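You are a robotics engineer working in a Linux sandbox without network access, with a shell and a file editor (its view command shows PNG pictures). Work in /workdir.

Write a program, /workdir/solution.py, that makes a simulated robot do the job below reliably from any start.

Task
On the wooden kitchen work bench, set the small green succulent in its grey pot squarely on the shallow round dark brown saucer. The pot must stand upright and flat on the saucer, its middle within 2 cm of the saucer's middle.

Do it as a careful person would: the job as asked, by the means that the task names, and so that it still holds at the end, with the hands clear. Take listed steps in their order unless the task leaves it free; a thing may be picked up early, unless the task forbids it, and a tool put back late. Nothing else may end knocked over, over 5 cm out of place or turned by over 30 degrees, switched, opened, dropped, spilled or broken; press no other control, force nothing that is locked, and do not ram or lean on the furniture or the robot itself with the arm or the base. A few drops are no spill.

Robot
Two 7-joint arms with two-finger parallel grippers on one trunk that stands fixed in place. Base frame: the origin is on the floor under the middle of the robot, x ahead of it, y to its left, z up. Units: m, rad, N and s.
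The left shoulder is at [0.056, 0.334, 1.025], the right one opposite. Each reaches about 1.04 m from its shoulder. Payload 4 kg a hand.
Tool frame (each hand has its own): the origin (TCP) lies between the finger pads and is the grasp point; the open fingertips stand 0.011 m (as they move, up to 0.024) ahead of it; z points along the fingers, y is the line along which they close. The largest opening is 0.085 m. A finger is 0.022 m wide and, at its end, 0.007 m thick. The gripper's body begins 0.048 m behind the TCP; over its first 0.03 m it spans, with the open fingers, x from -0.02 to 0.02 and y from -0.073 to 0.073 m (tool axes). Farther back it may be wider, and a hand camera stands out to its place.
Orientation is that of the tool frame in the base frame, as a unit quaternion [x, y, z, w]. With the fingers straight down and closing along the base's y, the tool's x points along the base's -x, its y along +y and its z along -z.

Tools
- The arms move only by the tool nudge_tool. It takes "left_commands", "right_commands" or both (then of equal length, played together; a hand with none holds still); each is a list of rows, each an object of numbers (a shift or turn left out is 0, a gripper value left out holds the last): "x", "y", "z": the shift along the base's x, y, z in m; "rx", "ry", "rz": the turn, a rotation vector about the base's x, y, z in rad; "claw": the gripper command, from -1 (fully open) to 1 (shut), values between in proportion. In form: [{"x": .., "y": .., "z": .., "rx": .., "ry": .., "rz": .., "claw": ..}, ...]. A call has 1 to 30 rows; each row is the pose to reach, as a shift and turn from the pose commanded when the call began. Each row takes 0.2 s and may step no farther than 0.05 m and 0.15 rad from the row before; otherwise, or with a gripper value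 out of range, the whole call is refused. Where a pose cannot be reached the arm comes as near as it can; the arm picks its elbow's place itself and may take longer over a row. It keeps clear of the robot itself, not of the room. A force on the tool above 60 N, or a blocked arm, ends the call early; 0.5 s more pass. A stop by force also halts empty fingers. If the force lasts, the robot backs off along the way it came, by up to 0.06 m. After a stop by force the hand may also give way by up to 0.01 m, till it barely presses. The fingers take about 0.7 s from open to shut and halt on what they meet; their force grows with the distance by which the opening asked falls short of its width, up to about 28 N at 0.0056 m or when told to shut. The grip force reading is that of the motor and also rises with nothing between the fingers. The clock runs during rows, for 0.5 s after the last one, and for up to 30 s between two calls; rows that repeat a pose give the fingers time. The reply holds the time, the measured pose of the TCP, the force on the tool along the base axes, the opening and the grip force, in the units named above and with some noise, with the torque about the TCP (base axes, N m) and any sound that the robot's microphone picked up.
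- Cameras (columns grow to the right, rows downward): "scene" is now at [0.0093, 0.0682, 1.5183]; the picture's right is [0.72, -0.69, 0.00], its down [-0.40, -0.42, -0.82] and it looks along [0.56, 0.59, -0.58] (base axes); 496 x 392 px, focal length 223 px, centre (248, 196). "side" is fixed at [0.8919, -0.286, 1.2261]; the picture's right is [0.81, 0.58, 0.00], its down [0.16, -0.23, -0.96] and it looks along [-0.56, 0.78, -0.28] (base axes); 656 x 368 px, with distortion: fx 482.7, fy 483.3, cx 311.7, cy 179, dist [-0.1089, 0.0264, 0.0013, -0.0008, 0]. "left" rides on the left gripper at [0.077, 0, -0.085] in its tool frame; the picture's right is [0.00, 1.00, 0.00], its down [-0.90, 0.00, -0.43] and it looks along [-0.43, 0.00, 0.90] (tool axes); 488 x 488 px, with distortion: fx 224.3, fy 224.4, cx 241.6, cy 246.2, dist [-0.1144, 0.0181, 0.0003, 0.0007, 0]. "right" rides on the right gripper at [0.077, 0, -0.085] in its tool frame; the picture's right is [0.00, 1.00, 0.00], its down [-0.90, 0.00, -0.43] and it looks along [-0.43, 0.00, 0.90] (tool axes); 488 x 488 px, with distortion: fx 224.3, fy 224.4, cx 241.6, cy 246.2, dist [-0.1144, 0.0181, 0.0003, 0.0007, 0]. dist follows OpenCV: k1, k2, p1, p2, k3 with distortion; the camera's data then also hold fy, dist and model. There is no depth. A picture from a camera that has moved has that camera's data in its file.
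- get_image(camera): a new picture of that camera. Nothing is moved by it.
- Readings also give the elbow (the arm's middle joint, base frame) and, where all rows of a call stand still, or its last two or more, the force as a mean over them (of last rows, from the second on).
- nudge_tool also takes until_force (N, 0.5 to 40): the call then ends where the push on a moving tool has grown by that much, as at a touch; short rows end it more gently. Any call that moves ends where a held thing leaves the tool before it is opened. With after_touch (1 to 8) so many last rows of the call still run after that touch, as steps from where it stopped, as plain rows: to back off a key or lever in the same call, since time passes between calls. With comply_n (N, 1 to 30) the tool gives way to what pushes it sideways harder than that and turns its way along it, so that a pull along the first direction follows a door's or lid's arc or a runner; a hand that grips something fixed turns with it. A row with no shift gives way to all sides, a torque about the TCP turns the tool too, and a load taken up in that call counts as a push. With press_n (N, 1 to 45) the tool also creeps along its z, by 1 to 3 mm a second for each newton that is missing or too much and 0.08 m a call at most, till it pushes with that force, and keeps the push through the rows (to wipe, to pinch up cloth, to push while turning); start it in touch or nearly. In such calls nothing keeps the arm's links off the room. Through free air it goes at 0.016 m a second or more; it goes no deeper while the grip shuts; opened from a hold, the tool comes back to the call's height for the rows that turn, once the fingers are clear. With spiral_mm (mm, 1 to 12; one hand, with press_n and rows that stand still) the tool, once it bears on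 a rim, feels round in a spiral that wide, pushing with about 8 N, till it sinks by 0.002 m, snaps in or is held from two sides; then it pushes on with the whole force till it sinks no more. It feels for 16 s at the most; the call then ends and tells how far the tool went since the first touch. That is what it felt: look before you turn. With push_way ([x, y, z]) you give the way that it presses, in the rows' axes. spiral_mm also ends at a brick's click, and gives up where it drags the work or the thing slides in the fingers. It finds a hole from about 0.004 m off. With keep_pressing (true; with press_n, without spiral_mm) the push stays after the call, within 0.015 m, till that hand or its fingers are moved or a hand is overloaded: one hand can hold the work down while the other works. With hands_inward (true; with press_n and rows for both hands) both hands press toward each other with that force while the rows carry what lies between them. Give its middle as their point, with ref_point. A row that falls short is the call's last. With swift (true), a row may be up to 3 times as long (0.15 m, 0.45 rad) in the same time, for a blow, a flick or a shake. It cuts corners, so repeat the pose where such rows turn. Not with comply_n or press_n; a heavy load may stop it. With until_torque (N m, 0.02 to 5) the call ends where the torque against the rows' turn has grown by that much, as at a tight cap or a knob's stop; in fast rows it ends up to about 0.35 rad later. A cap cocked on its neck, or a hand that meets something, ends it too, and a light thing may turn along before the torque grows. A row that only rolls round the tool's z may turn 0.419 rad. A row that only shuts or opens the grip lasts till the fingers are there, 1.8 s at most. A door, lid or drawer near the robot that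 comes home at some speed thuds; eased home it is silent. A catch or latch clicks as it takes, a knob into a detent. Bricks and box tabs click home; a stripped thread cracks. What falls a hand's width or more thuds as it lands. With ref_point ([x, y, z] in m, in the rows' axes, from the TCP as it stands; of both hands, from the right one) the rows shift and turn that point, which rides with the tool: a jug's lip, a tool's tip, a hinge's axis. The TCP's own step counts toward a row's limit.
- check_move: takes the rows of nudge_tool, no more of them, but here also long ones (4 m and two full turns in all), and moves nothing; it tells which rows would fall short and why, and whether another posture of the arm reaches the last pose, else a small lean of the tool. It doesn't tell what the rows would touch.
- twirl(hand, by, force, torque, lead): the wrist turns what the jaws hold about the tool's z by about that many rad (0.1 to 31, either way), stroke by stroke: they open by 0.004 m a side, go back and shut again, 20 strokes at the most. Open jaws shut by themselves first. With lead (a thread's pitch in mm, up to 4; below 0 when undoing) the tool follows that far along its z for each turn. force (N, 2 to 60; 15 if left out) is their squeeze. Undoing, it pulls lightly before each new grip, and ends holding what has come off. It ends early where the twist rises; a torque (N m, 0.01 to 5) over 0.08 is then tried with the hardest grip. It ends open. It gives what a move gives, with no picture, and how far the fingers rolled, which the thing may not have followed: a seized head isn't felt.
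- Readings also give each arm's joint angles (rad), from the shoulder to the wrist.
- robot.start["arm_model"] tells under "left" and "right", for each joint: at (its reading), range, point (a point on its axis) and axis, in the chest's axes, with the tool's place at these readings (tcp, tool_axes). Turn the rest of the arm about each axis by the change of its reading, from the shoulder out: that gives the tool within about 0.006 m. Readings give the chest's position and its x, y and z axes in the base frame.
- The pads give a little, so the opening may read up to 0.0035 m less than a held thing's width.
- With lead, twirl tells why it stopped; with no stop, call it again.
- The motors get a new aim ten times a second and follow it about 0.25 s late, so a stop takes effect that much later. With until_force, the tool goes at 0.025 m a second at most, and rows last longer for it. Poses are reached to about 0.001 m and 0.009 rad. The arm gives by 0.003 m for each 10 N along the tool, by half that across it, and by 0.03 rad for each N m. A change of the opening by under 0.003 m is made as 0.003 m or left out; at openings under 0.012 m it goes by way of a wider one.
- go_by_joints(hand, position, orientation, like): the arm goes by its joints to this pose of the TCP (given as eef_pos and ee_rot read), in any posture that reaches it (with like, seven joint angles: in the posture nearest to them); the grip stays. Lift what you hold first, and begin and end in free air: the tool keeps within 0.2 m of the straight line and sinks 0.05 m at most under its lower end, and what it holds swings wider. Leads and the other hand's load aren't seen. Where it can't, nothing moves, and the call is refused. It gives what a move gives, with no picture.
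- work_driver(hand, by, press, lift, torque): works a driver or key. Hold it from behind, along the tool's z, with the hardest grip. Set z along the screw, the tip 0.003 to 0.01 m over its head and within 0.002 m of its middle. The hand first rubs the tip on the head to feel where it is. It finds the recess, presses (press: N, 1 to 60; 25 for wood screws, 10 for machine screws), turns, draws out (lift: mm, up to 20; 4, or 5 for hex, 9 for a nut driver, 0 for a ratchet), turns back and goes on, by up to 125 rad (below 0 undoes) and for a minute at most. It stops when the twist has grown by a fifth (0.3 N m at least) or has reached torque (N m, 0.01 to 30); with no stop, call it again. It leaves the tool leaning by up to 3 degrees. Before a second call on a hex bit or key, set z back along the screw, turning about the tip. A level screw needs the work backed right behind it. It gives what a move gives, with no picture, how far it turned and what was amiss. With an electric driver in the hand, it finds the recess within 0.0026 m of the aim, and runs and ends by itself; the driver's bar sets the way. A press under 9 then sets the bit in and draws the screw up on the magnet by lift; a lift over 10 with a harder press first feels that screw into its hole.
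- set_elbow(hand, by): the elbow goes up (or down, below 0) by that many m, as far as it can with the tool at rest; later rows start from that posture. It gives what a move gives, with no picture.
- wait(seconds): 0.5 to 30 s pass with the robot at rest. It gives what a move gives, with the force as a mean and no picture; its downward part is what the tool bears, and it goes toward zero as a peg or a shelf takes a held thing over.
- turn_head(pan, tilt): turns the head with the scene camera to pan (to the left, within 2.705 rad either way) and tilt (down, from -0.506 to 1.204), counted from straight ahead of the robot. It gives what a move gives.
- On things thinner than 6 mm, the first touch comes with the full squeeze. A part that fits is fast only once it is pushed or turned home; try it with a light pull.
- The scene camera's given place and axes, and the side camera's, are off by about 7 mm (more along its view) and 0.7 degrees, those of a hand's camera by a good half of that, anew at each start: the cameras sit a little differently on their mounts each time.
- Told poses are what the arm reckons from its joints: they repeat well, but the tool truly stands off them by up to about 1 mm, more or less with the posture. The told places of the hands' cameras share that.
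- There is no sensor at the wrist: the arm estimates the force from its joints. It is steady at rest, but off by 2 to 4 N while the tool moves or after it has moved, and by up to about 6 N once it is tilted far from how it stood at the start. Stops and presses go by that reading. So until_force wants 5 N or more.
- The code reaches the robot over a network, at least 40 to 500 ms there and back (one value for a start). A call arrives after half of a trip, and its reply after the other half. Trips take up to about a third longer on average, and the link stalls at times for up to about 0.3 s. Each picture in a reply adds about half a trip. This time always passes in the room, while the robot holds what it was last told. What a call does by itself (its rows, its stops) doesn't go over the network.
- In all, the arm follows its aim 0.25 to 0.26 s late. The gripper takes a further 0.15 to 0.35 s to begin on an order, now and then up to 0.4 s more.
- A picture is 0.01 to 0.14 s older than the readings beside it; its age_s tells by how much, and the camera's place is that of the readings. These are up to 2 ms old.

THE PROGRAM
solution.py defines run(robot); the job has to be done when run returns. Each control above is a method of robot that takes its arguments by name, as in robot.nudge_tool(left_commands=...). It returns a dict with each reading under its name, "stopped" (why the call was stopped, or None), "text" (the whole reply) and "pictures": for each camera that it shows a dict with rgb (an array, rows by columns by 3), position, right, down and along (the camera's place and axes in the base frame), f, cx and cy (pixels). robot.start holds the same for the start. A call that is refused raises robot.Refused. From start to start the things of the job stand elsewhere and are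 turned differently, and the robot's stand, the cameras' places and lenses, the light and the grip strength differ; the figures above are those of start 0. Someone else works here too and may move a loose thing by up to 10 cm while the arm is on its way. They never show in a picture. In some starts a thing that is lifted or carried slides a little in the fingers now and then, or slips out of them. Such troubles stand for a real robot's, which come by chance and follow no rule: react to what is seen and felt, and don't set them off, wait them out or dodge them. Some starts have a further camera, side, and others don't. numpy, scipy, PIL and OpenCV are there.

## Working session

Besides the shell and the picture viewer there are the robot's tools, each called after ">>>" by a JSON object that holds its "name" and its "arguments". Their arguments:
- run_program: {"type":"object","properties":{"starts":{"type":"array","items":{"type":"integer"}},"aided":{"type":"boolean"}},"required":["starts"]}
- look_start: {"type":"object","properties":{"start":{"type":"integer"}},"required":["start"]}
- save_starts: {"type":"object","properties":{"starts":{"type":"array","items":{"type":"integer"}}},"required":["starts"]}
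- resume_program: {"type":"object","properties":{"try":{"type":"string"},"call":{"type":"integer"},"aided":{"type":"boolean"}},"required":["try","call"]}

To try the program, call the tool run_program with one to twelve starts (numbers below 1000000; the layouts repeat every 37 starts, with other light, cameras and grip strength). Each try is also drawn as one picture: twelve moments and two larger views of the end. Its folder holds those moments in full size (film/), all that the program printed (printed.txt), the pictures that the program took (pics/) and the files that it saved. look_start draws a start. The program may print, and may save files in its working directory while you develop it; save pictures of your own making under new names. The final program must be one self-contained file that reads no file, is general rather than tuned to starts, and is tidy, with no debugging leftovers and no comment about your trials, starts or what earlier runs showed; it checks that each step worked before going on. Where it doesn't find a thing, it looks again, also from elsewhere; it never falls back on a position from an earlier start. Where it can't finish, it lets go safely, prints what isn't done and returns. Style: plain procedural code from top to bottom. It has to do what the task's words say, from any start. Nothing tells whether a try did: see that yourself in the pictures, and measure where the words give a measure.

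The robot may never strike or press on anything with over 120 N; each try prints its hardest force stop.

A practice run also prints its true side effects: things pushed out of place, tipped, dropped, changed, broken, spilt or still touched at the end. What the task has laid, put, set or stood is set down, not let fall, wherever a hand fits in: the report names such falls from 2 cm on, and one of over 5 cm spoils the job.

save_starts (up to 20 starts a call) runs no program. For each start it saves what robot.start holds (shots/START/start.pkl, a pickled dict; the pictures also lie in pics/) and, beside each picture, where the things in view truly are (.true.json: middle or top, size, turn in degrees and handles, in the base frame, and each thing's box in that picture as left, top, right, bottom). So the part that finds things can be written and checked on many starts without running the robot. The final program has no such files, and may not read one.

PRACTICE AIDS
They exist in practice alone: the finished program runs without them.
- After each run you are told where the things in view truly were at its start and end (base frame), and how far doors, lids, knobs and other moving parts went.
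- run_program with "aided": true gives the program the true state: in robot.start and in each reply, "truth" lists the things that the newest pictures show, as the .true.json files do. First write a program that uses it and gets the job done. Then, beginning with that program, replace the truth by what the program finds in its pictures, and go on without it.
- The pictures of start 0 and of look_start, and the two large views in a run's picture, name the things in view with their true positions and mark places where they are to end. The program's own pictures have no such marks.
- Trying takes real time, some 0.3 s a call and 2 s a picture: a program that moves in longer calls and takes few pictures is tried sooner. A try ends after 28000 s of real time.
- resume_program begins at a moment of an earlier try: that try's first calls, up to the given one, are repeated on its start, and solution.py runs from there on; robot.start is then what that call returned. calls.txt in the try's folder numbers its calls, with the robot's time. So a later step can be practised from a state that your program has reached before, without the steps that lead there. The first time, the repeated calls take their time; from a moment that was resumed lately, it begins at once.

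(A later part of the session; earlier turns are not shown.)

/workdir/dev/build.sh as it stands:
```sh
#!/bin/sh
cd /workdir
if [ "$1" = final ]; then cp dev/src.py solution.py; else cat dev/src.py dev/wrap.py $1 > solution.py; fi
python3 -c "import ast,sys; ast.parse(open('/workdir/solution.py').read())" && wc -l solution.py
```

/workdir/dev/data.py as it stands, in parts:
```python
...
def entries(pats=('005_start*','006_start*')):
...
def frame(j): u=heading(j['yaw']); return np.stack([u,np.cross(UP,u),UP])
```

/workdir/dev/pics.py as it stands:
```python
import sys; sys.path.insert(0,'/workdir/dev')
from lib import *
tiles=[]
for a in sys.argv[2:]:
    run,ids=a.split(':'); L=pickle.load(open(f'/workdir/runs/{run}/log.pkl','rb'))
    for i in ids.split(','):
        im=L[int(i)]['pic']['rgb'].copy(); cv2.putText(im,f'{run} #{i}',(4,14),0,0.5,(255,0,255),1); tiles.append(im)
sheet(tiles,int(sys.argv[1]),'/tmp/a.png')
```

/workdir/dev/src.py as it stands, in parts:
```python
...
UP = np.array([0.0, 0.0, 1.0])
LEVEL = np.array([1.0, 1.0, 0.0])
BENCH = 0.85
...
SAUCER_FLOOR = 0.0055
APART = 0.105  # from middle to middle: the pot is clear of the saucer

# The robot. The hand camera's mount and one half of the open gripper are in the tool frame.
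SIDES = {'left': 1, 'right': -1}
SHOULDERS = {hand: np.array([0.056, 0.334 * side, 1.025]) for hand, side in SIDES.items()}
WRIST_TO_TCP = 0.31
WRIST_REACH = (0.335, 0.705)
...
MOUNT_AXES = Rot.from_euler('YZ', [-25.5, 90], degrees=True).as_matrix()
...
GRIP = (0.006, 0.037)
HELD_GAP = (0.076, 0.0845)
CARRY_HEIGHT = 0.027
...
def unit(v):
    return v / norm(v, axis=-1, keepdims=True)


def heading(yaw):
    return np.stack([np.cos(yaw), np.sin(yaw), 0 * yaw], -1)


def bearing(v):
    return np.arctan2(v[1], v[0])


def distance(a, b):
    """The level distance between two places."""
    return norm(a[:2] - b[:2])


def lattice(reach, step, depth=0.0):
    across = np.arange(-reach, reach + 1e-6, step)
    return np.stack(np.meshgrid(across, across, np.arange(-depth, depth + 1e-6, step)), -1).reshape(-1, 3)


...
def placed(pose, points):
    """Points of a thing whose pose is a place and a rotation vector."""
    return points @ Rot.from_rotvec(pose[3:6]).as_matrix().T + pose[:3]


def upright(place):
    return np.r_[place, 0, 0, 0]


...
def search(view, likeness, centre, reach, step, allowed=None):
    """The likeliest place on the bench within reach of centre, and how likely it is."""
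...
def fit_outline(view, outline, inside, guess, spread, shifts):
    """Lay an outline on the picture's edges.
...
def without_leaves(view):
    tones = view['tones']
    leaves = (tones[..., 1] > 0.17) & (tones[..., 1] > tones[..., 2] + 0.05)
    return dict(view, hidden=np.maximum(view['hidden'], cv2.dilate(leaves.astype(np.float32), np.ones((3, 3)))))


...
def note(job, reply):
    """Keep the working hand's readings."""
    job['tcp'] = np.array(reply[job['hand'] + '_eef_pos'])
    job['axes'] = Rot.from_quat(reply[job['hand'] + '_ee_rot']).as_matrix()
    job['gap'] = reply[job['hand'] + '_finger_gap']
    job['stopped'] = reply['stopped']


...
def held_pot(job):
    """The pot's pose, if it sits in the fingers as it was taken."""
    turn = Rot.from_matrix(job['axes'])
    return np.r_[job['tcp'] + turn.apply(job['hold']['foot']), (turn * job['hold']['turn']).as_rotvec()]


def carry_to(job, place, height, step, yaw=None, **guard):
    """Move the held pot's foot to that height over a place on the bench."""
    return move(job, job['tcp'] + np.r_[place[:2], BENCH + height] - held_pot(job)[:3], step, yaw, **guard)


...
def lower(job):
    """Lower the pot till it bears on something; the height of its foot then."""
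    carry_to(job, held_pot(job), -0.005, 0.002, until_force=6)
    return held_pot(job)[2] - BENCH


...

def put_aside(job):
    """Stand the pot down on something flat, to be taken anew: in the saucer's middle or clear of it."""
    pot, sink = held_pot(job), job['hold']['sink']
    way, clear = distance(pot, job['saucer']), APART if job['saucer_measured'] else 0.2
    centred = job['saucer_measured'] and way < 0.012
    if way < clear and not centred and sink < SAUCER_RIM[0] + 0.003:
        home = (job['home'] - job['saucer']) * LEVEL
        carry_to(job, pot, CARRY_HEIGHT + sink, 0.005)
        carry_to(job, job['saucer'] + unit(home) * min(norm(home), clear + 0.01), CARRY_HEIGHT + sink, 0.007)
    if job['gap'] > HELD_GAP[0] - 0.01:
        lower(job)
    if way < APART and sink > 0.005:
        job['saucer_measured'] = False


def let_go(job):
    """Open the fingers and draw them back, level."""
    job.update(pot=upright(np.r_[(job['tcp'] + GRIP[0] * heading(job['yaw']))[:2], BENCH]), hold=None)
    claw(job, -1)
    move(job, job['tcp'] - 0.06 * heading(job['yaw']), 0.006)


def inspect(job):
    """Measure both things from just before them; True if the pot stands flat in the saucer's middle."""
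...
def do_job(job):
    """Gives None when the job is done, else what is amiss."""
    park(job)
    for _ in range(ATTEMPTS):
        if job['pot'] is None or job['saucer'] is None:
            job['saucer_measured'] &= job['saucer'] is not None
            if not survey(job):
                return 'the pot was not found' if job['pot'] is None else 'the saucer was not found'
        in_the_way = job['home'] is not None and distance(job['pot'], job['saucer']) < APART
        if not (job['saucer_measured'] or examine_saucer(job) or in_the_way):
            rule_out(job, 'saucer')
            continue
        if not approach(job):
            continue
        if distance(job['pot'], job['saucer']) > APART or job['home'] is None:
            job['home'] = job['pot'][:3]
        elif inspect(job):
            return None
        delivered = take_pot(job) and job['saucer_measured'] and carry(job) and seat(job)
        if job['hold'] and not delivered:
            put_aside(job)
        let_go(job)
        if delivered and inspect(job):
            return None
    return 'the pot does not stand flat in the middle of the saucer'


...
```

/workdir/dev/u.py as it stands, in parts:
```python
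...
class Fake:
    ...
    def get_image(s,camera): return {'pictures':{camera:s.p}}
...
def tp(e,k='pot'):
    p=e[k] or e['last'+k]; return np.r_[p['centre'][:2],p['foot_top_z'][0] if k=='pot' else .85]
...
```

```bash
cd /workdir; python3 dev/sum.py '014*' | cut -c1-1500; sed -n '/take_pot/,$p' runs/014_start7/trace.txt | grep -v -e 'search' -e fit_outline | awk '/> lift/{p=1} /> approach/{if(p==1)p=0} p' | head -60 | cut -c1-170
```

```text
014_start7 pot, 0.73; sau, 0.92; cal, 158; exam [1.8, 0.3] True; appr [1.5, 1.2, 0.9] True; hold x1 area 1.01-1.01 mid 0.9; SLID 0.56 18 [-2.2, 1.7, 30.8] #9; > put_aside; touch 30.8; appr [0.9, 0.3, 0.6] True; hold x1 area 1.03-1.03 mid 10.0; SLID 1.03 10 [4.4, -0.3, 5.7] #17; > put_aside; touch 2.1; appr [1.8, 0.8, 0.8] True; hold x1 area 1.00-1.00 mid 0.2; SLID 0.55 11 [-1.1, 1.7, 36.0] #25; > put_aside; touch 31.0; exam [1.8, 0.3] False; appr [22.6, 1.6, 5.9] False; < survey True; exam [1.8, 0.3] False; appr [-11.5, -8.7, 16.1] False; < survey True; exam [1.8, 0.3] False; appr [26.8, 2.6, 6.0] False; < survey True; cal, 150; exam [1.8, 0.3] False; < survey True; exam [1.8, 0.3] False; < survey True; exam [1.8, 0.3] False; < survey True; exam [1.8, 0.3] False; < survey True; exam [1.8, 0.3] False; < survey True; exam [1.8, 0.3] False; appr None False; < survey True; exam [1.8, 0.3] False; appr None False; < survey True; exam [1.8, 0.3] False; < survey True; exam [1.8, 0.3] False; < survey True; exam [1.8, 0.3] False; < survey True; exam [1.8, 0.3] False; < survey True; exam [1.8, 0.3] False; < survey True; !!nudge_tool 19 l [0.2298, -0.2312, 1.1038] F [-0.9, -0.7, 0.6] gap 0.0853  SHORT; exam [1.8, 0.3] False; < survey True; exam [1.8, 0.3] False
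  71.4   > lift
  73.5     nudge_tool 7 l [1.0267, 0.1352, 0.8883] F [-1.8, 2.7, 0.6] gap 0.0825    
  76.2     nudge_tool 7 l [1.0267, 0.1348, 0.8876] F [0.2, -0.3, 1.1] gap 0.0825    
  80.3     nudge_tool 14 l [0.9749, 0.1055, 0.8908] F [-1.8, -0.5, -2.3] gap 0.0825    
  82.1     nudge_tool 6 l [0.9746, 0.1056, 0.9132] F [-0.2, 0.9, -1.5] gap 0.0825    
  82.1   < lift True
  82.1   PIC 8 left pot ([0.979, 0.104, 0.928], 0, 0.876) dish ([0.785, -0.007, 0.86], 0)
  82.1   holds_fast (True, 'area', 1.01, 'mid', '[0.3, 0.9]', 'held', 'err [1.6, 1.2, 0.6]')
  85.6   nudge_tool 14 l [0.8895, 0.0528, 0.9175] F [0.5, 1.9, 3.7] gap 0.0808    
  85.6   PIC 9 left pot ([0.898, 0.05, 0.902], 0, 0.85) dish ([0.785, -0.007, 0.86], 0)
  85.6   holds_fast (False, 'area', 0.56, 'mid', '[-4.5, 17.6]', 'held', 'err [-2.2, 1.7, 30.8]')
  85.6 < carry False
  85.6 > put_aside
  85.6   > lower
  87.6     nudge_tool 19 l [0.8893, 0.0527, 0.9175] F [-0.9, 0.7, 2.2] gap 0.0808 STOP stopped in row 7 (left hand): the force on the tool changed by as much as was asked
  87.6   < lower 0.030793464807236992
  87.6 > let_go
  89.6   nudge_tool 1 l [0.8892, 0.0525, 0.9178] F [-1.8, 0.3, 2.2] gap 0.0853   q [0.28, 1.01, -0.09, 1.28, -0.18, -0.29, 0.24] 
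  92.6   nudge_tool 12 l [0.8323, 0.0706, 0.9175] F [-0.6, 0.8, 0.7] gap 0.0853    
 111.3   > lift
 113.4     nudge_tool 7 l [0.8936, 0.051, 0.9142] F [0.5, -0.5, -1.6] gap 0.0813    
 113.4   < lift True
 113.4   PIC 16 left pot ([0.895, 0.05, 0.926], 3, 0.871) dish ([0.785, -0.007, 0.86], 0)
 113.4   holds_fast (True, 'area', 1.03, 'mid', '[-1.1, 9.9]', 'held', 'err [4.4, 0.1, 5.0]')
 113.4   measure_saucer None
 115.3   nudge_tool 6 l [0.8617, 0.0331, 0.9157] F [0.2, 0.2, -1.7] gap 0.0813    
 115.3   PIC 17 left pot ([0.863, 0.032, 0.928], 3, 0.872) dish ([0.785, -0.007, 0.86], 0)
 115.3   holds_fast (False, 'area', 1.03, 'mid', '[-0.8, 10.0]', 'held', 'err [4.4, -0.3, 5.7]')
 115.3 < carry False
 115.3 > put_aside
 116.7   nudge_tool 3 l [0.8617, 0.0331, 0.914] F [-0.2, -0.7, -1.4] gap 0.0813    
 118.2   nudge_tool 5 l [0.8835, 0.0472, 0.915] F [-0.1, 0.5, -1.9] gap 0.0813    
 118.2   > lower
 121.9     nudge_tool 18 l [0.8841, 0.0472, 0.89] F [0.6, -0.2, 1.7] gap 0.0813 STOP stopped in row 16 (left hand): the force on the tool changed by as much as was asked;
 121.9   < lower 0.0021055212732630224
 121.9 > let_go
 123.1   nudge_tool 1 l [0.8838, 0.0478, 0.8905] F [-2.0, -0.8, 1.6] gap 0.0853   q [0.25, 1.05, -0.15, 1.29, -0.1, -0.33, 0.22] 
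 126.1   nudge_tool 12 l [0.8272, 0.0676, 0.8907] F [-1.8, 0.1, 1.1] gap 0.0853    
 145.2   > lift
 147.3     nudge_tool 7 l [0.881, 0.0482, 0.9128] F [-2.1, 1.1, -1.3] gap 0.0815    
 147.3   < lift True
 147.3   PIC 24 left pot ([0.885, 0.046, 0.928], 1, 0.875) dish ([0.785, -0.007, 0.86], 0)
 147.3   holds_fast (True, 'area', 1.0, 'mid', '[-0.1, -0.2]', 'held', 'err [2.3, 0.6, 1.0]')
 147.3   measure_saucer None
 149.3   nudge_tool 6 l [0.8506, 0.0294, 0.9177] F [-1.6, 0.2, 3.6] gap 0.0815    
 149.3   PIC 25 left pot ([0.858, 0.026, 0.907], 10, 0.845) dish ([0.793, -0.006, 0.875], 34)
 149.3   holds_fast (False, 'area', 0.55, 'mid', '[-3.9, 10.5]', 'held', 'err [-1.1, 1.7, 36.0]')
 149.3 < carry False
 149.3 > put_aside
 149.3   > lower
 151.5     nudge_tool 20 l [0.8503, 0.0296, 0.9177] F [0.2, -0.8, 1.1] gap 0.0815 STOP stopped in row 7 (left hand): the force on the tool changed by as much as was asked
 151.5   < lower 0.030972430245779226
 151.5 > let_go
 152.4   nudge_tool 1 l [0.8493, 0.0282, 0.9174] F [-1.4, 0.2, 0.8] gap 0.0853   q [0.34, 0.95, -0.06, 1.4, -0.13, -0.34, 0.16] 
 155.2   nudge_tool 11 l [0.7939, 0.0488, 0.9174] F [-0.9, 0.4, 1.1] gap 0.0853    
 155.2 > examine_saucer
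 155.2   choose_hand ('left', '[-21.0, -24.0]')
 157.8   nudge_tool 10 l [0.7532, 0.0635, 1.0906] F [-0.7, 0.4, 0.8] gap 0.0853    
 159.4   nudge_tool 5 l [0.6768, 0.0425, 1.0894] F [-0.5, 0.1, 0.7] gap 0.0853    
 159.4   PIC 26 left pot ([0.85, 0.032, 0.907], 10, 0.847) dish ([0.791, -0.003, 0.875], 34)
```

```bash
cd /workdir; awk '$1>=155 && $1<=300' runs/014_start7/trace.txt | grep -v -e 'fit_outline' -e choose_hand | cut -c1-150 | head -90; python3 dev/pics.py 3 014_start7:25,26,28,30,31,32
```

```text
 155.2   nudge_tool 11 l [0.7939, 0.0488, 0.9174] F [-0.9, 0.4, 1.1] gap 0.0853    
 155.2 > examine_saucer
 157.8   nudge_tool 10 l [0.7532, 0.0635, 1.0906] F [-0.7, 0.4, 0.8] gap 0.0853    
 159.4   nudge_tool 5 l [0.6768, 0.0425, 1.0894] F [-0.5, 0.1, 0.7] gap 0.0853    
 159.4   PIC 26 left pot ([0.85, 0.032, 0.907], 10, 0.847) dish ([0.791, -0.003, 0.875], 34)
 159.4   search ('pot', 'err [-2.1, -0.5, 3.0]', 0.96)
 159.4   measure_pot ('err [2.8, -0.6, 3.9]', '[-2.7, 4.3]')
 159.4   search ('sau', 'err [27.8, 8.3, 0.0]', 0.81)
 159.4   measure_saucer None
 161.1   nudge_tool 4 l [0.6767, 0.0415, 1.1502] F [-0.7, -0.1, 2.3] gap 0.0853    
 161.1   PIC 27 left pot ([0.85, 0.032, 0.907], 10, 0.847) dish ([0.791, -0.003, 0.875], 34)
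 161.1   search ('pot', 'err [1.9, -0.5, 3.0]', 0.98)
 161.1   measure_pot ('err [0.1, -0.6, 4.2]', '[-2.4, 5.5]')
 161.1   search ('sau', 'err [23.8, 4.3, 0.0]', 0.85)
 161.1   measure_saucer None
 161.1 < examine_saucer False
 161.1 > approach
 163.1   nudge_tool 5 l [0.7441, 0.0693, 1.0892] F [-0.3, 0.3, 1.4] gap 0.0853    
 163.1   PIC 28 left pot ([0.85, 0.032, 0.907], 10, 0.847) dish ([0.791, -0.003, 0.875], 34)
 163.1   search ('pot', 'err [1.9, -0.5, 3.0]', 0.95)
 163.1   measure_pot ('err [-8.4, -1.5, 17.1]', '[-2.9, 7.3]')
 165.7   nudge_tool 9 l [0.7295, 0.0735, 0.9994] F [-2.0, 0.0, -0.3] gap 0.0853    
 165.7   PIC 29 left pot ([0.85, 0.032, 0.907], 10, 0.847) dish ([0.791, -0.003, 0.875], 34)
 165.7   search ('pot', 'err [-0.4, 2.5, 3.0]', 0.91)
 165.7   measure_pot ('err [-6.2, -2.6, 10.8]', '[-4.4, 7.8]')
 167.6   nudge_tool 5 l [0.7406, 0.0681, 0.9609] F [-0.4, 0.8, 1.7] gap 0.0853    
 167.6   PIC 30 left pot ([0.85, 0.032, 0.907], 10, 0.847) dish ([0.791, -0.003, 0.875], 34)
 167.6   search ('pot', 'err [-2.2, 1.4, 3.0]', 0.92)
 167.6   measure_pot ('err [-7.0, -3.0, 11.9]', '[-5.1, 7.5]')
 170.3   nudge_tool 5 l [0.7584, 0.0604, 0.9254] F [-1.6, 0.3, 2.5] gap 0.0853    
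 170.3   PIC 31 left pot ([0.85, 0.032, 0.907], 10, 0.847) dish ([0.791, -0.003, 0.875], 34)
 170.3   search ('pot', 'err [-3.0, 1.0, 3.0]', 0.88)
 170.3   measure_pot ('err [-7.3, -2.8, 11.9]', '[-5.1, 7.4]')
 172.8   nudge_tool 4 l [0.7815, 0.0524, 0.8991] F [-0.3, 0.5, 1.1] gap 0.0853    
 172.8   PIC 32 left pot ([0.866, 0.036, 0.91], 19, 0.844) dish ([0.803, -0.007, 0.868], 17)
 172.8   search ('pot', 'err [4.7, 1.2, 6.0]', 0.87)
 172.8   measure_pot ('err [28.1, 3.0, 5.9]', '[-0.0, 0.0]')
 175.7   nudge_tool 11 l [0.7378, 0.0689, 1.0909] F [-1.2, 0.1, 2.0] gap 0.0853    
 176.9   nudge_tool 3 l [0.7799, 0.0757, 1.0897] F [-2.4, 0.7, -0.1] gap 0.0853    
 176.9   PIC 33 left pot ([0.866, 0.036, 0.91], 19, 0.844) dish ([0.803, -0.007, 0.868], 17)
 176.9   search ('pot', 'err [12.1, -1.0, 6.0]', 0.89)
 176.9   measure_pot ('err [-4.6, -5.8, 10.7]', '[-7.9, 11.9]')
 179.7   nudge_tool 10 l [0.7467, 0.0672, 0.9989] F [1.0, -0.1, 2.1] gap 0.0853    
 179.7   PIC 34 left pot ([0.866, 0.036, 0.91], 19, 0.844) dish ([0.803, -0.007, 0.868], 17)
 179.7   search ('pot', 'err [3.4, 2.2, 6.0]', 0.91)
 179.7   measure_pot ('err [-11.7, -8.7, 17.0]', '[-11.0, 15.8]')
 181.6   nudge_tool 5 l [0.7496, 0.061, 0.9604] F [-1.6, 0.1, 2.7] gap 0.0853    
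 181.6   PIC 35 left pot ([0.866, 0.036, 0.91], 19, 0.844) dish ([0.803, -0.007, 0.868], 17)
 181.6   search ('pot', 'err [4.3, -0.7, 6.0]', 0.9)
 181.6   measure_pot ('err [-12.2, -8.7, 17.6]', '[-11.3, 15.6]')
 184.2   nudge_tool 5 l [0.768, 0.0545, 0.9252] F [-2.5, -0.7, 1.3] gap 0.0853    
 184.2   PIC 36 left pot ([0.866, 0.036, 0.91], 19, 0.844) dish ([0.803, -0.007, 0.868], 17)
 184.2   search ('pot', 'err [3.8, -0.7, 6.0]', 0.87)
 184.2   measure_pot ('err [25.9, 2.9, 5.9]', '[-0.0, 0.0]')
 187.0   nudge_tool 10 l [0.729, 0.0664, 1.0908] F [-0.8, -0.5, 0.9] gap 0.0853    
 188.2   nudge_tool 3 l [0.7779, 0.0773, 1.0892] F [-1.1, 0.3, 0.8] gap 0.0853    
 188.2   PIC 37 left pot ([0.866, 0.036, 0.91], 19, 0.844) dish ([0.803, -0.007, 0.868], 17)
 188.2   search ('pot', 'err [9.9, -1.1, 6.0]', 0.9)
 188.2   measure_pot ('err [-12.0, -9.8, 14.1]', '[-11.3, 16.9]')
 191.0   nudge_tool 10 l [0.7391, 0.0624, 0.9999] F [0.2, 0.0, 3.1] gap 0.0853    
 191.0   PIC 38 left pot ([0.866, 0.036, 0.91], 19, 0.844) dish ([0.803, -0.007, 0.868], 17)
 191.0   search ('pot', 'err [4.0, 2.2, 6.0]', 0.93)
 191.0   measure_pot ('err [-11.4, -8.7, 16.2]', '[-11.0, 16.0]')
 192.8   nudge_tool 5 l [0.7497, 0.0611, 0.9604] F [-0.6, 1.2, 1.5] gap 0.0853    
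 192.8   PIC 39 left pot ([0.866, 0.036, 0.91], 19, 0.844) dish ([0.803, -0.007, 0.868], 17)
 192.8   search ('pot', 'err [4.6, -0.7, 6.0]', 0.9)
 192.8   measure_pot ('err [-12.3, -8.5, 18.0]', '[-11.2, 15.5]')
 195.5   nudge_tool 5 l [0.7677, 0.0548, 0.9246] F [-0.2, 0.4, 1.8] gap 0.0853    
 195.5   PIC 40 left pot ([0.866, 0.036, 0.91], 19, 0.844) dish ([0.803, -0.007, 0.868], 17)
 195.5   search ('pot', 'err [7.7, -0.5, 6.0]', 0.87)
 195.5   measure_pot ('err [27.3, 2.6, 5.8]', '[0.0, -0.0]')
 198.2   nudge_tool 10 l [0.7288, 0.0673, 1.0905] F [-0.4, 1.0, 0.5] gap 0.0853    
 199.6   nudge_tool 4 l [0.7791, 0.0763, 1.0892] F [-2.0, 1.0, -0.2] gap 0.0853    
 199.6   PIC 41 left pot ([0.866, 0.036, 0.91], 19, 0.844) dish ([0.803, -0.007, 0.868], 17)
 199.6   search ('pot', 'err [7.3, 2.6, 6.0]', 0.87)
 199.6   measure_pot ('err [-12.0, -9.8, 12.9]', '[-11.2, 17.2]')
 202.4   nudge_tool 10 l [0.7392, 0.0629, 0.9994] F [-0.6, 1.1, 0.5] gap 0.0853    
 202.4   PIC 42 left pot ([0.866, 0.036, 0.91], 19, 0.844) dish ([0.803, -0.007, 0.868], 17)
 202.4   search ('pot', 'err [4.0, 2.2, 6.0]', 0.93)
 202.4   measure_pot ('err [-11.7, -8.7, 16.3]', '[-10.8, 15.9]')
 204.3   nudge_tool 5 l [0.7496, 0.0603, 0.9608] F [-2.0, 0.7, 2.0] gap 0.0853    
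 204.3   PIC 43 left pot ([0.866, 0.036, 0.91], 19, 0.844) dish ([0.803, -0.007, 0.868], 17)
 204.3   search ('pot', 'err [4.3, -0.7, 6.0]', 0.89)
 204.3   measure_pot ('err [-12.4, -8.9, 17.5]', '[-11.4, 15.8]')
 206.9   nudge_tool 5 l [0.7679, 0.0547, 0.9243] F [-1.9, -1.0, 1.5] gap 0.0853    
 206.9   PIC 44 left pot ([0.866, 0.036, 0.91], 19, 0.844) dish ([0.803, -0.007, 0.868], 17)
 206.9   search ('pot', 'err [3.6, -0.9, 6.0]', 0.87)
 206.9   measure_pot ('err [26.4, 3.2, 6.0]', '[-0.0, 0.0]')
 209.7   nudge_tool 10 l [0.7289, 0.067, 1.0906] F [-0.2, -0.5, 1.3] gap 0.0853    
 211.0   nudge_tool 4 l [0.7784, 0.0769, 1.0897] F [-0.2, -0.1, 1.2] gap 0.0853    
```

View /tmp/a.png

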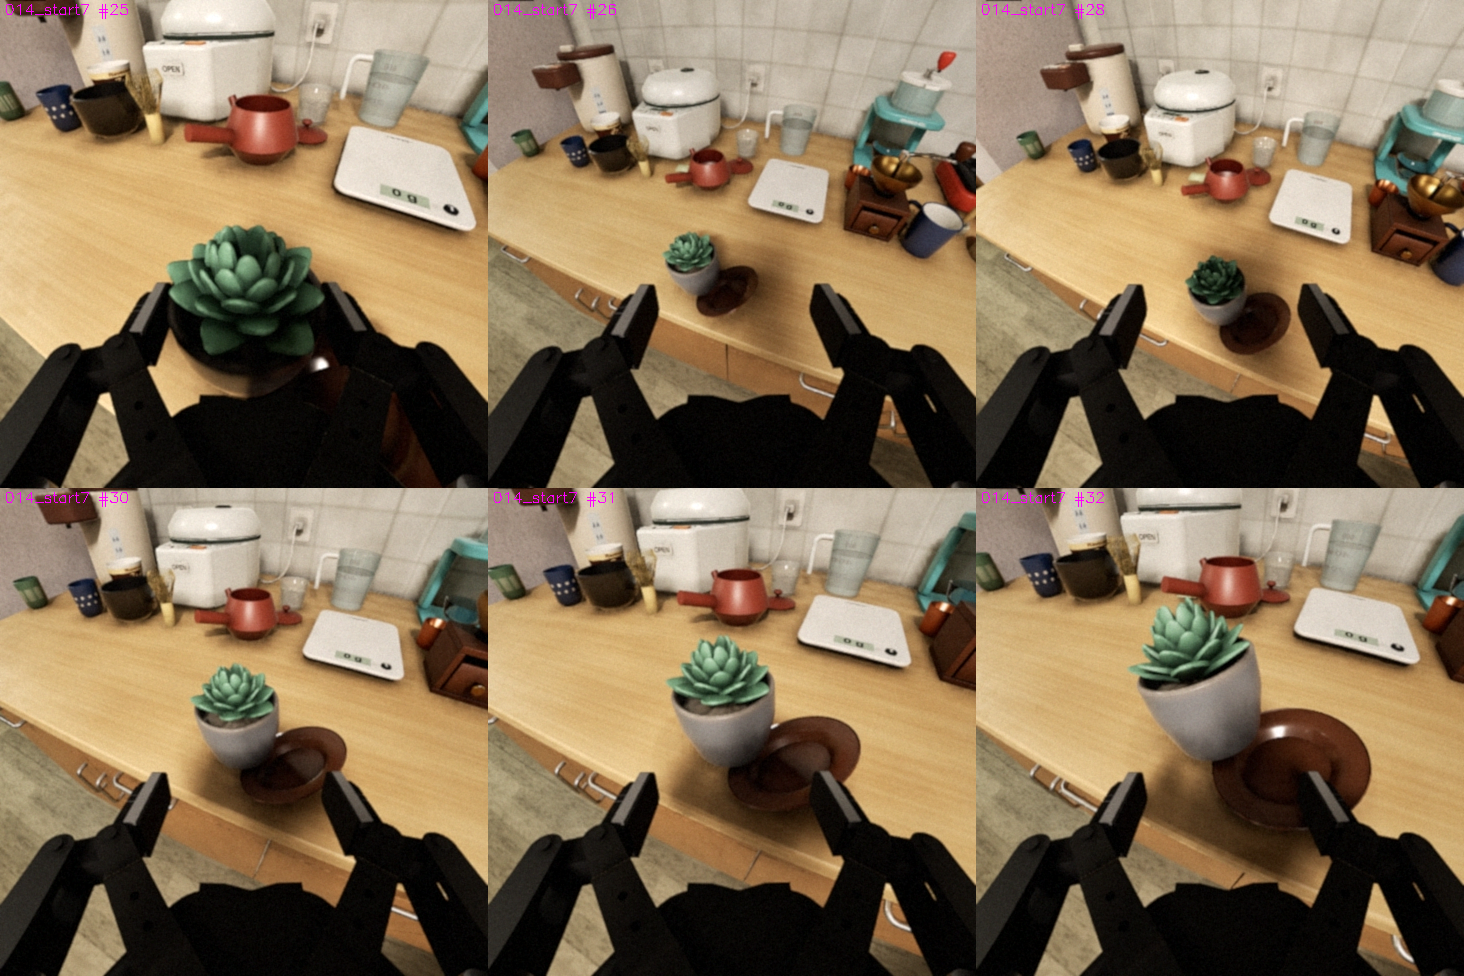

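```bash
cd /workdir; python3 - <<'EOF'
s=open('dev/src.py').read()
def rep(a,b):
    global s
    assert s.count(a)==1,(s.count(a),a)
    s=s.replace(a,b)
a=s.index('def put_aside(job):'); b=s.index('def let_go')
s=s[:a]+'''def put_aside(job):
    """Stand the pot down on something flat, to be taken anew: in the saucer's middle or well clear of it."""
    pot = held_pot(job)
    way, holding = distance(pot, job['saucer']), job['gap'] > HELD_GAP[0] - 0.01
    if holding and way < APART:
        home = (job['home'] - job['saucer']) * LEVEL
        out = 0 if job['saucer_measured'] and way < 0.025 else min(norm(home), 0.2)
        height = max(CARRY_HEIGHT, pot[2] - BENCH + 0.005)  # a pot that has sunk in the fingers is only just lifted
        carry_to(job, pot, height, 0.005)
        carry_to(job, job['saucer'] + out * unit(home), height, 0.007)
    if holding:
        lower(job)
    if way < APART and job['hold']['sink'] > 0.005:
        job['saucer_measured'] = False


'''+s[b:]
rep('''        if distance(job['pot'], job['saucer']) > APART or job['home'] is None:
            job['home'] = job['pot'][:3]
        elif inspect(job):
            return None
''','''        if job['home'] is None:
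            job['home'] = job['pot'][:3]
        if distance(job['pot'], job['saucer']) < 0.02 and inspect(job):
            return None
''')
open('dev/src.py','w').write(s)
EOF
cat dev/data.py dev/u.py; cat runs/014_start7/calls.txt | awk '$2>=147 && $2<=156'
```

```text
from u import *
import os
def entries(pats=('005_start*','006_start*')):
    for pat in pats:
        for f in sorted(glob.glob(f'/workdir/runs/{pat}/log.pkl')):
            run=f.split('/')[-2]; L=pickle.load(open(f,'rb'))
            for e in L:
                if 'stack' not in e:
                    e['shut']=e['r']['left_finger_gap']<0.0845; e['stack']=[e['tag']]; e['lastpot']=e['lastdish']=None
            M={h:best_mount(L,h) for h in {e['cam'] for e in L}-{'scene'}}
            for i,e in enumerate(L):
                if e['cam']!='scene': yield (run,i,e)+view_of(e,M[e['cam']])
def frame(j): u=heading(j['yaw']); return np.stack([u,np.cross(UP,u),UP])
import sys,time; sys.path.insert(0,'/workdir/dev')
from lib import start,truth,sheet,pickle,glob
import src
from src import *
np.set_printoptions(precision=2,suppress=True,linewidth=200)
def load(run): return pickle.load(open(f'/workdir/runs/{run}/log.pkl','rb'))
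class Fake:
    def __init__(s,p): s.p=p
    def get_image(s,camera): return {'pictures':{camera:s.p}}
def best_mount(L,hand='left',n=4):
    return max([calibrate(e['pic']) for e in L if e['cam']==hand and not e['shut']][:n],key=lambda m:m['hits'])
def view_of(e,m):
    j={'hand':e['cam'],'robot':Fake(e['pic']),'gap':0,'mounts':{e['cam']:m}}; v=look(j); j['yaw']=bearing(j['axes'][:,2]); return v,j
def tp(e,k='pot'):
    p=e[k] or e['last'+k]; return np.r_[p['centre'][:2],p['foot_top_z'][0] if k=='pot' else .85]
def overlay(v,outline,pose,size=480,whole=False):
    pts,_=outline(Rot.from_rotvec(-pose[3:6]).apply(v['place']-pose[:3])); pix=project(v,placed(pose,pts))
    c=pix.mean(0); h=int(max(np.ptp(pix,axis=0))/2*1.3+8); x0,y0=int(c[0]-h),int(c[1]-h)
    if whole: x0=y0=0; h=244
    k=size/(2*h); M=np.array([[k,0,-x0*k],[0,k,-y0*k]])
    im=cv2.warpAffine(np.clip(v['colour']+v['hidden'][...,None]*[0,0,50],0,255).astype(np.uint8),M,(size,size),flags=cv2.INTER_CUBIC)
    for u in pix: cv2.circle(im,tuple(np.round((u-[x0,y0])*k).astype(int)),1,(0,255,255),-1)
    return im
80 147.3 s nudge_tool
81 147.4 s get_image
82 149.3 s nudge_tool
83 149.4 s get_image
84 151.5 s nudge_tool
85 152.4 s nudge_tool
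86 155.2 s nudge_tool
```

```bash
cd /workdir/dev; cat > ev_lean.py <<'EOF'
from data import *
from multiprocessing import Pool
def mp2(view, near, saucer):
    place, score = search(view, pot_likeness, near, 0.16, 0.004)
    view = without_leaves(view)
    fits = [fit_outline(view, pot_outline, 'any', upright(place), [0.01, 0.01, 5e-4, 1e-3, 1e-3, 1e-6], lattice(0.024, 0.0015))]
    level=fits[0]
    if min(distance(place, saucer),distance(level[0],saucer)) < APART:
        outward = np.cross(UP, unit((place - saucer) * LEVEL))
        fits = fits if distance(level[0], saucer) > APART - 0.02 else []
        for height, lean in ((SAUCER_FLOOR, 0), (0.011, -0.15), (0.018, 0), (0.006, 0.15), (0.011, 0.3)):
            foot=np.r_[place[:2], BENCH + height]-0.05*lean*unit((place - saucer) * LEVEL)
            fits.append(fit_outline(view, pot_outline, 'any', np.r_[foot, lean * outward],[0.01, 0.01, 0.003, 0.07, 0.07, 1e-6], lattice(0.021, 0.0015)))
    pose, hits, in_sight = max(fits, key=lambda fit: fit[1] + 8 * (fit is level))
    return pose if score + hits / max(in_sight, 45) > 1.1 else None
E=[]
for run,i,e,v,j in entries(('00[5678]_start*','01[24]_start*')):
    if e['shut'] or not e['pot'] or not (e['dish'] or e['lastdish']): continue
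    p,d=tp(e),tp(e,'dish')
    if distance(p,d)>0.125 or distance(j['tcp'],p)>0.2: continue
    if run.startswith('014') and i>46 or run in('008_start8','008_start14') and i>45: continue
    E.append((run,i,e,v,j,p,d))
def one(k):
    run,i,e,v,j,p,d=E[k]; out=[]
    for f in (measure_pot,mp2):
        r=f(v,p,d)
        out.append((np.nan,)*4 if r is None else (*(1e3*frame(j)@(placed(r,0.052*UP)-e['pot']['centre'])),np.degrees(norm(r[3:5]))))
    return out
with Pool(8) as P: R=np.array(P.map(one,range(len(E))))
for (run,i,e,v,j,p,d),r in zip(E,R):
    if not (np.abs(r[:,:3])<4).all() or abs(r[:,3]-e['pot']['tilt']).max()>2.2: print(run,i,'way %.3f'%distance(p,d),'z %.2f'%j['tcp'][2],'tilt',e['pot']['tilt'],r[0].round(1),r[1].round(1))
print(len(E),np.nanmean(np.abs(R[:,:,:3]),0))
EOF
nproc; time python3 ev_lean.py
```

```text
2
005_start0 13 way 0.000 z 0.95 tilt 0 [0.1 0.9 2.3 0.8] [-2.3  1.   5.2  1.4]
005_start1 13 way 0.000 z 0.95 tilt 0 [-0.1 -0.3  3.1  1. ] [-2.  -0.1  5.   1.4]
005_start18 14 way 0.000 z 0.95 tilt 0 [-0.3 -0.8  4.3  0.5] [-0.6 -0.8  4.6  0.6]
005_start3 15 way 0.090 z 0.97 tilt 0 [-3.8 -0.7  7.7  1.9] [ 1.  -1.6  0.4  3. ]
008_start11 13 way 0.000 z 1.09 tilt 0 [ 0.1 -0.3  4.8  1.7] [-3.5 -0.2 12.4  1.9]
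008_start11 14 way 0.000 z 1.09 tilt 0 [0.4 0.  5.  0.9] [-2.9  0.1 12.   1.2]
008_start14 14 way 0.060 z 1.15 tilt 13 [-3.7 -0.   8.3 12.1] [-3.7  0.   8.  12.1]
008_start14 22 way 0.060 z 1.09 tilt 13 [nan nan nan nan] [nan nan nan nan]
008_start14 23 way 0.060 z 1.15 tilt 13 [nan nan nan nan] [nan nan nan nan]
008_start15 15 way 0.001 z 1.09 tilt 6 [2.  0.9 2.9 5.8] [-2.3  1.2 11.1  5. ]
008_start15 16 way 0.001 z 1.00 tilt 6 [2.  0.7 1.3 5.7] [-1.3  0.8  5.8  5.1]
008_start15 24 way 0.000 z 1.09 tilt 1 [0.5 0.7 5.5 1.5] [-2.9  0.6 12.7  1.7]
008_start15 25 way 0.000 z 1.00 tilt 1 [0.5 0.9 2.6 1.5] [-1.   0.9  4.5  1.6]
008_start15 26 way 0.000 z 0.96 tilt 1 [1.  0.9 1.3 1.3] [-2.   0.9  5.6  1.7]
008_start16 15 way 0.001 z 1.09 tilt 0 [-1.2  0.1  3.1  0.6] [-5.  -0.1  9.4  0.6]
008_start16 16 way 0.001 z 1.09 tilt 0 [-0.4 -0.3  2.3  0.7] [-6.3 -0.3  9.9  0.9]
008_start16 17 way 0.001 z 1.09 tilt 0 [-1.3 -0.2  3.4  0.7] [-4.8 -0.1 10.2  0.7]
008_start16 18 way 0.001 z 1.00 tilt 0 [-1.7 -0.3  3.7  0.6] [-4.4 -0.3  7.1  0.8]
008_start16 19 way 0.001 z 0.96 tilt 0 [-1.7 -0.1  2.9  0.5] [-3.3 -0.1  4.8  0.6]
008_start8 28 way 0.073 z 1.09 tilt 6 [0.1 1.7 2.2 5.5] [-4.3 -0.  10.6  4.7]
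008_start8 29 way 0.073 z 1.15 tilt 6 [1.3 1.4 2.7 5.1] [-3.5  0.1 12.9  4.3]
008_start8 37 way 0.073 z 1.09 tilt 6 [nan nan nan nan] [nan nan nan nan]
008_start8 38 way 0.073 z 1.15 tilt 6 [nan nan nan nan] [nan nan nan nan]
012_start10 13 way 0.073 z 1.09 tilt 8 [-0.3  0.3  3.1  6.8] [-3.5 -0.8 10.5  6.7]
012_start10 14 way 0.073 z 1.15 tilt 8 [0.8 0.1 0.8 6.3] [-0.9 -0.   5.2  7.5]
012_start10 15 way 0.073 z 1.09 tilt 8 [-0.2  0.4  2.2  6.7] [-1.9  0.2  7.   5.8]
012_start10 17 way 0.073 z 0.96 tilt 8 [-5.4  1.2  2.9  0.7] [-0.6  1.2  1.7  7.9]
012_start13 11 way 0.090 z 1.09 tilt 0 [-7.6 -2.3 13.5  3.3] [-7.7 -2.3 13.7  3.4]
012_start14 13 way 0.069 z 1.09 tilt 9 [-3.7 -0.9  7.9  6.9] [-1.1 -0.1  2.1  8.2]
012_start14 14 way 0.069 z 1.15 tilt 9 [-3.3 -0.4  8.6  8.2] [-3.2 -0.4  8.6  8.1]
012_start14 15 way 0.069 z 1.09 tilt 9 [-1.9  0.8  8.6  7.1] [3.  0.8 0.5 7. ]
012_start14 17 way 0.069 z 1.00 tilt 9 [ 1.1  0.8 -1.6  8.9] [-3.   0.8  4.6  8.2]
012_start14 19 way 0.069 z 0.93 tilt 9 [2.5 1.7 0.5 5.1] [-0.4  0.4  0.4  9.1]
012_start14 20 way 0.069 z 0.90 tilt 9 [-0.5 -0.6 -1.3  5.5] [-0.5  0.5  0.5  9. ]
012_start14 21 way 0.069 z 0.90 tilt 9 [ 3.8  2.5 -3.2  4.8] [-0.6  0.4 -0.   9.3]
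012_start8 35 way 0.074 z 1.09 tilt 5 [-0.8  1.6  4.7  3.7] [-1.   1.6  4.9  3.7]
012_start8 36 way 0.074 z 1.15 tilt 5 [0.2 2.2 0.9 4.9] [-4.4  0.9 10.4  4.6]
012_start8 37 way 0.074 z 1.09 tilt 5 [ 2.3 -0.3  0.9  7.2] [-1.   0.   5.2  4.4]
012_start8 38 way 0.074 z 1.00 tilt 5 [-0.5  1.8  1.9  4.6] [-4.2  1.9  7.3  4.2]
014_start7 26 way 0.069 z 1.09 tilt 10 [ 5.5  4.4 -4.3  5. ] [ 4.9  4.1 -3.7  5.2]
014_start7 27 way 0.069 z 1.15 tilt 10 [ 4.   3.5 -4.   5.9] [ 3.8  3.4 -3.7  5.9]
014_start7 28 way 0.069 z 1.09 tilt 10 [ 1.2  1.2 -0.6 10. ] [-2.1  0.3  8.7  7.8]
014_start7 29 way 0.069 z 1.00 tilt 10 [1.4 1.6 1.  8.7] [-1.6  1.7  4.8  8.2]
014_start7 31 way 0.069 z 0.93 tilt 10 [-1.1  1.4  3.2  9.1] [-0.5  1.6  4.9  8.4]
014_start7 32 way 0.076 z 0.90 tilt 19 [25.1 12.8 -8.   0. ] [ 0.2  2.1  1.8 19.3]
014_start7 33 way 0.076 z 1.09 tilt 19 [ 5.3  3.2 -4.8 14.3] [ 4.4  1.3 -7.2 20.9]
014_start7 36 way 0.076 z 0.93 tilt 19 [23.8 10.8 -8.1  0. ] [ 0.9  1.5  0.3 19. ]
014_start7 37 way 0.076 z 1.09 tilt 19 [ 2.9  1.1 -3.4 20.2] [ 4.3  1.  -7.  20.1]
014_start7 38 way 0.076 z 1.00 tilt 19 [ 9.1  4.4  4.7 14.9] [ 2.3  1.9 -0.6 19.4]
014_start7 40 way 0.076 z 0.92 tilt 19 [24.9 10.8 -8.1  0. ] [ 0.1  1.6  2.5 19.1]
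014_start7 41 way 0.076 z 1.09 tilt 19 [ 3.   1.2 -4.2 20.5] [ 3.1  1.2 -4.5 20.5]
014_start7 44 way 0.076 z 0.92 tilt 19 [24.1 11.1 -8.   0. ] [-0.   2.1  2.3 19.1]
014_start7 45 way 0.076 z 1.09 tilt 19 [ 3.4  0.9 -5.6 20.5] [ 3.5  1.  -5.8 20.5]
158 [[1.94 1.17 1.99]
 [1.53 0.84 2.67]]
real	2m0.345s
user	2m22.996s
sys	0m10.533s
```

```bash
cd /workdir; python3 - <<'EOF'
s=open('dev/src.py').read()
a=s.index("    fits = [fit_outline(view, pot_outline, 'any', upright(place)"); b=s.index("    return pose if score + hits")
s=s[:a]+'''    on_bench = fit_outline(view, pot_outline, 'any', upright(place), STANDING, lattice(0.024, 0.0015))
    fits = [on_bench] if distance(on_bench[0], saucer) > APART - 0.02 else []
    if min(distance(place, saucer), distance(on_bench[0], saucer)) < APART:
        outward = heading(bearing(place - saucer))
        for height, lean in ((SAUCER_FLOOR, 0), (0.011, -0.15), (0.018, 0), (0.006, 0.15), (0.011, 0.3)):
            guess = np.r_[place + height * UP - 0.05 * lean * outward, lean * np.cross(UP, outward)]
            fits.append(fit_outline(view, pot_outline, 'any', guess, LEANING, lattice(0.021, 0.0015)))
    pose, hits, in_sight = max(fits, key=lambda fit: fit[1] + 8 * (fit is on_bench))
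'''+s[b:]
def rep(a,b):
    global s
    assert s.count(a)==1,(s.count(a),a)
    s=s.replace(a,b)
rep('''APART = 0.105  # from middle to middle: the pot is clear of the saucer
''','''APART = 0.105  # from middle to middle: the pot is clear of the saucer

# How far the pot's place and rotation may be from a guess, on the bench and on the saucer.
STANDING = (0.01, 0.01, 5e-4, 1e-3, 1e-3, 1e-6)
LEANING = (0.01, 0.01, 0.003, 0.07, 0.07, 1e-6)
''')
open('dev/src.py','w').write(s)
EOF
cat > dev/midway.py <<'EOF'

# ---- harness: begin in the middle of a try
def park(job):
    st=job['robot'].start; job['hand']='left'; note(job,dict(st,stopped=None)); job['yaw']=bearing(job['axes'][:,2])
    job['parked']={'left_eef_pos':[0.12,0.698,1.18],'left_ee_rot':Rot.from_matrix(Rot.from_euler('z',np.radians(97)).as_matrix()@np.diag([-1,1,-1.])).as_quat().tolist(),'left_joint angles':[-1.2,0.14,0.27,1.28,-0.04,1.72,2.7]}
    job.update(saucer=np.array(_MID['saucer']),home=np.array(_MID['home']),saucer_measured=_MID['held'])
    job['mounts']['left']={'place':np.array(_MID['mount'])*1e-3,'axes':MOUNT_AXES,'hits':100}
    job['pot']=upright(np.r_[(job['tcp']+_MID['ahead']*heading(job['yaw']))[:2],BENCH])
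    if _MID['held']:
        back=Rot.from_matrix(job['axes']).inv()
        job['hold']={'foot':back.apply(GRIP[0]*heading(job['yaw'])-GRIP[1]*UP),'turn':back,'plant':None,'sink':0.03}
        put_aside(job); job['robot'].get_image(camera='left'); let_go(job)
EOF
echo "_MID=dict(saucer=[0.7868,-0.0067,0.85],home=[1.035,0.133,0.85],mount=[77.6,-2.7,-85.6],held=True,ahead=0.006)" > /tmp/extra.py; cat dev/midway.py >> /tmp/extra.py; dev/build.sh /tmp/extra.py
```

```text
846 solution.py
```

>>> {"name": "resume_program", "arguments": {"try": "014_start7", "call": 83, "aided": true}}

```text
start 7: the program ran to its end; ended at 210 s after 38 calls; force stops 0; side effects: kozara was pushed out of place; picture: runs/015_start7/film.png
truly, at the start (base frame, m): succulent middle [0.969, 0.061, 0.902], turned 114.0 degrees; small dish middle [0.785, -0.007, 0.86], turned 20.0 degrees; coffee mill crank middle [0.79, -0.412, 1.039], turned to 0.0 degrees (shut 0.0, open 360.0)
truly, at the end (base frame, m): succulent middle [0.872, -0.044, 0.908], turned 111.0 degrees; small dish middle [0.872, -0.044, 0.86], turned 17.0 degrees; kitchen scale tare button middle [0.897, -0.246, 0.869], slid to -0.0 (shut 0.0, open 0.002); coffee mill hopper middle [0.835, -0.367, 0.969], turned -135.0 degrees; teapot middle [1.115, -0.059, 0.887], turned 105.0 degrees; coffee mill crank middle [0.79, -0.412, 1.039], turned to 0.0 degrees (shut 0.0, open 360.0); coffee mill drawer middle [0.827, -0.359, 0.882], slid to -0.0 (shut 0.0, open 0.065); kitchen scale middle [0.997, -0.268, 0.859], turned -135.0 degrees; coffee mill middle [0.835, -0.367, 0.898], turned -135.0 degrees
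truly, parts that move: coffee mill crank turns from 0 (shut) to 360 (open) degrees: 0 at the start, 0 to 0 on the way, 0 at the end; rice cooker cook button slides from 0 (shut) to 2 (open) mm: -0 at the start, -0 to -0 on the way, -0 at the end; second bench drawer slides from 0 (shut) to 400 (open) mm: 0 at the start, 0 to 0 on the way, 0 at the end; rice cooker lid release button slides from 0 (shut) to 2 (open) mm: -0 at the start, -0 to -0 on the way, -0 at the end; rice cooker menu button slides from 0 (shut) to 2 (open) mm: -0 at the start, -0 to -0 on the way, -0 at the end; kitchen scale tare button slides from 0 (shut) to 2 (open) mm: -0 at the start, -0 to -0 on the way, -0 at the end; rice cooker cancel button slides from 0 (shut) to 2 (open) mm: -0 at the start, -0 to -0 on the way, -0 at the end; third bench drawer slides from 0 (shut) to 400 (open) mm: 0 at the start, 0 to 0 on the way, 0 at the end
The pot stands 1.3 mm from the saucer's middle and leans by 0.8 degrees.
Done: the pot stands flat in the middle of the saucer.
t 210.3 cpu 1 pics 14
```

```bash
cd /workdir; head -24 runs/015_start7/trace.txt | cut -c1-170; python3 dev/pics.py 3 014_start7:25 015_start7:0,1
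```

```text
   0.0 > put_aside
 151.2   nudge_tool 4 l [0.8492, 0.0269, 0.9135] F [-1.6, 0.7, -1.5] gap 0.078    
 155.6   nudge_tool 19 l [0.955, 0.0926, 0.9136] F [0.2, 0.3, -1.2] gap 0.0755    
 155.6   > lower
 159.6     nudge_tool 17 l [0.9549, 0.093, 0.8821] F [-1.6, -0.5, -0.2] gap 0.0755    
 159.6   < lower -0.004826067597475725
 159.6 PIC 0 left pot ([0.977, 0.084, 0.912], 2, 0.857) dish ([0.872, -0.044, 0.86], 0)
 159.6 > let_go
 160.9   nudge_tool 1 l [0.9551, 0.0926, 0.8832] F [-2.0, 1.4, 1.9] gap 0.0848   q [0.09, 1.19, -0.3, 0.99, 0.14, -0.14, 0.18] 
 163.6   nudge_tool 11 l [0.8986, 0.1144, 0.8819] F [-0.8, 1.2, 0.0] gap 0.0848    
 163.6 > examine_saucer
 163.6   choose_hand ('left', '[-15.0, -24.0]')
 166.8   nudge_tool 12 l [0.8505, 0.1328, 1.0911] F [0.5, -0.6, -0.4] gap 0.0848    
 169.2   nudge_tool 9 l [0.6771, 0.0423, 1.0896] F [-0.9, 0.7, 2.0] gap 0.0848    
 169.2   PIC 1 left pot ([0.974, 0.086, 0.902], 0, 0.85) dish ([0.872, -0.044, 0.86], 0)
 169.2   fit_outline ('gri', 'dark', '', '', 159, 160)
 169.2   calibrate ('[77.9, -2.8, -85.6]', 159)
 169.2   search ('pot', 'err [-5.5, 0.9, 0.0]', 0.97)
 169.2   fit_outline ('pot', 'any', 'err [2.6, -0.3, 0.1]', '[-0.0, 0.0]', 64, 90)
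 169.2   measure_pot ('err [2.6, -0.3, 0.1]', '[-0.0, 0.0]')
 169.2   fit_outline ('sau', 'red', 'err [-85.7, 39.0, -0.0]', '', 12, 240)
 169.2   search ('sau', 'err [2.8, 1.3, 0.0]', 0.96)
 169.2   fit_outline ('sau', 'red', 'err [0.8, 0.8, -0.2]', '', 229, 240)
 169.2   measure_saucer err [0.8, 0.8, 0.0]
```

View /tmp/a.png

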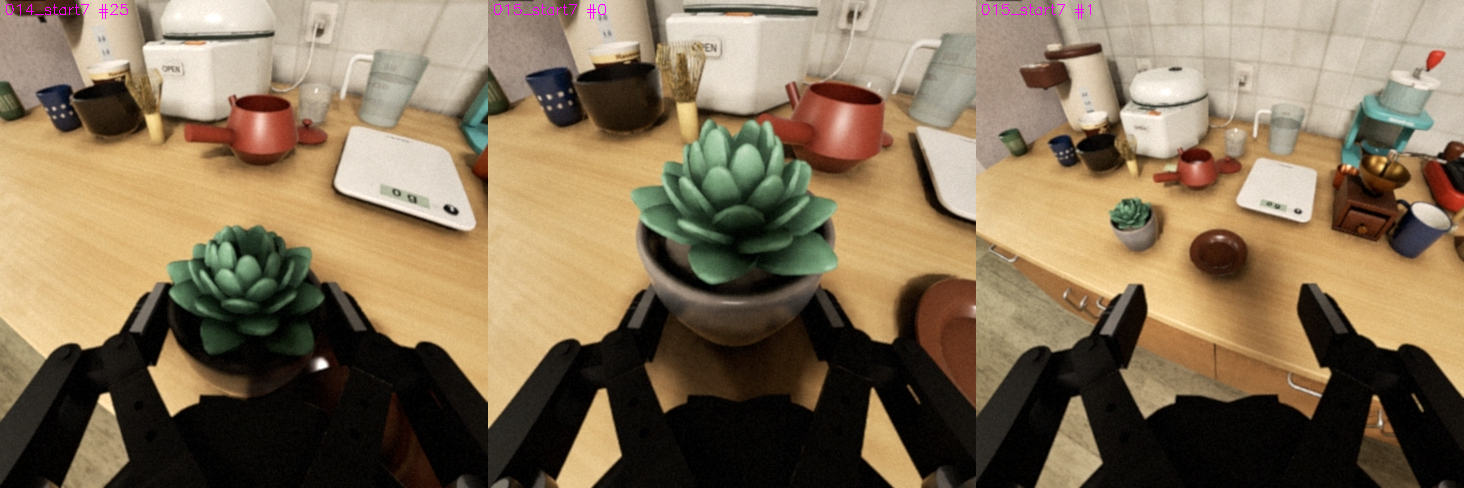

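```bash
cd /workdir; cat > solution.py <<'EOF'
def run(robot):
    s=robot.start
    print(s['left_eef_pos'],s['left_finger_gap'],[(t['name'],t['centre'],t['tilt']) for t in s.get('truth',[]) if t['name'] in('succulent','small dish')])
    r=robot.get_image(camera='left')
    print([(t['name'],t['centre'],t['tilt']) for t in r.get('truth',[]) if t['name'] in('succulent','small dish')])
EOF
```

```text
(no output)
```

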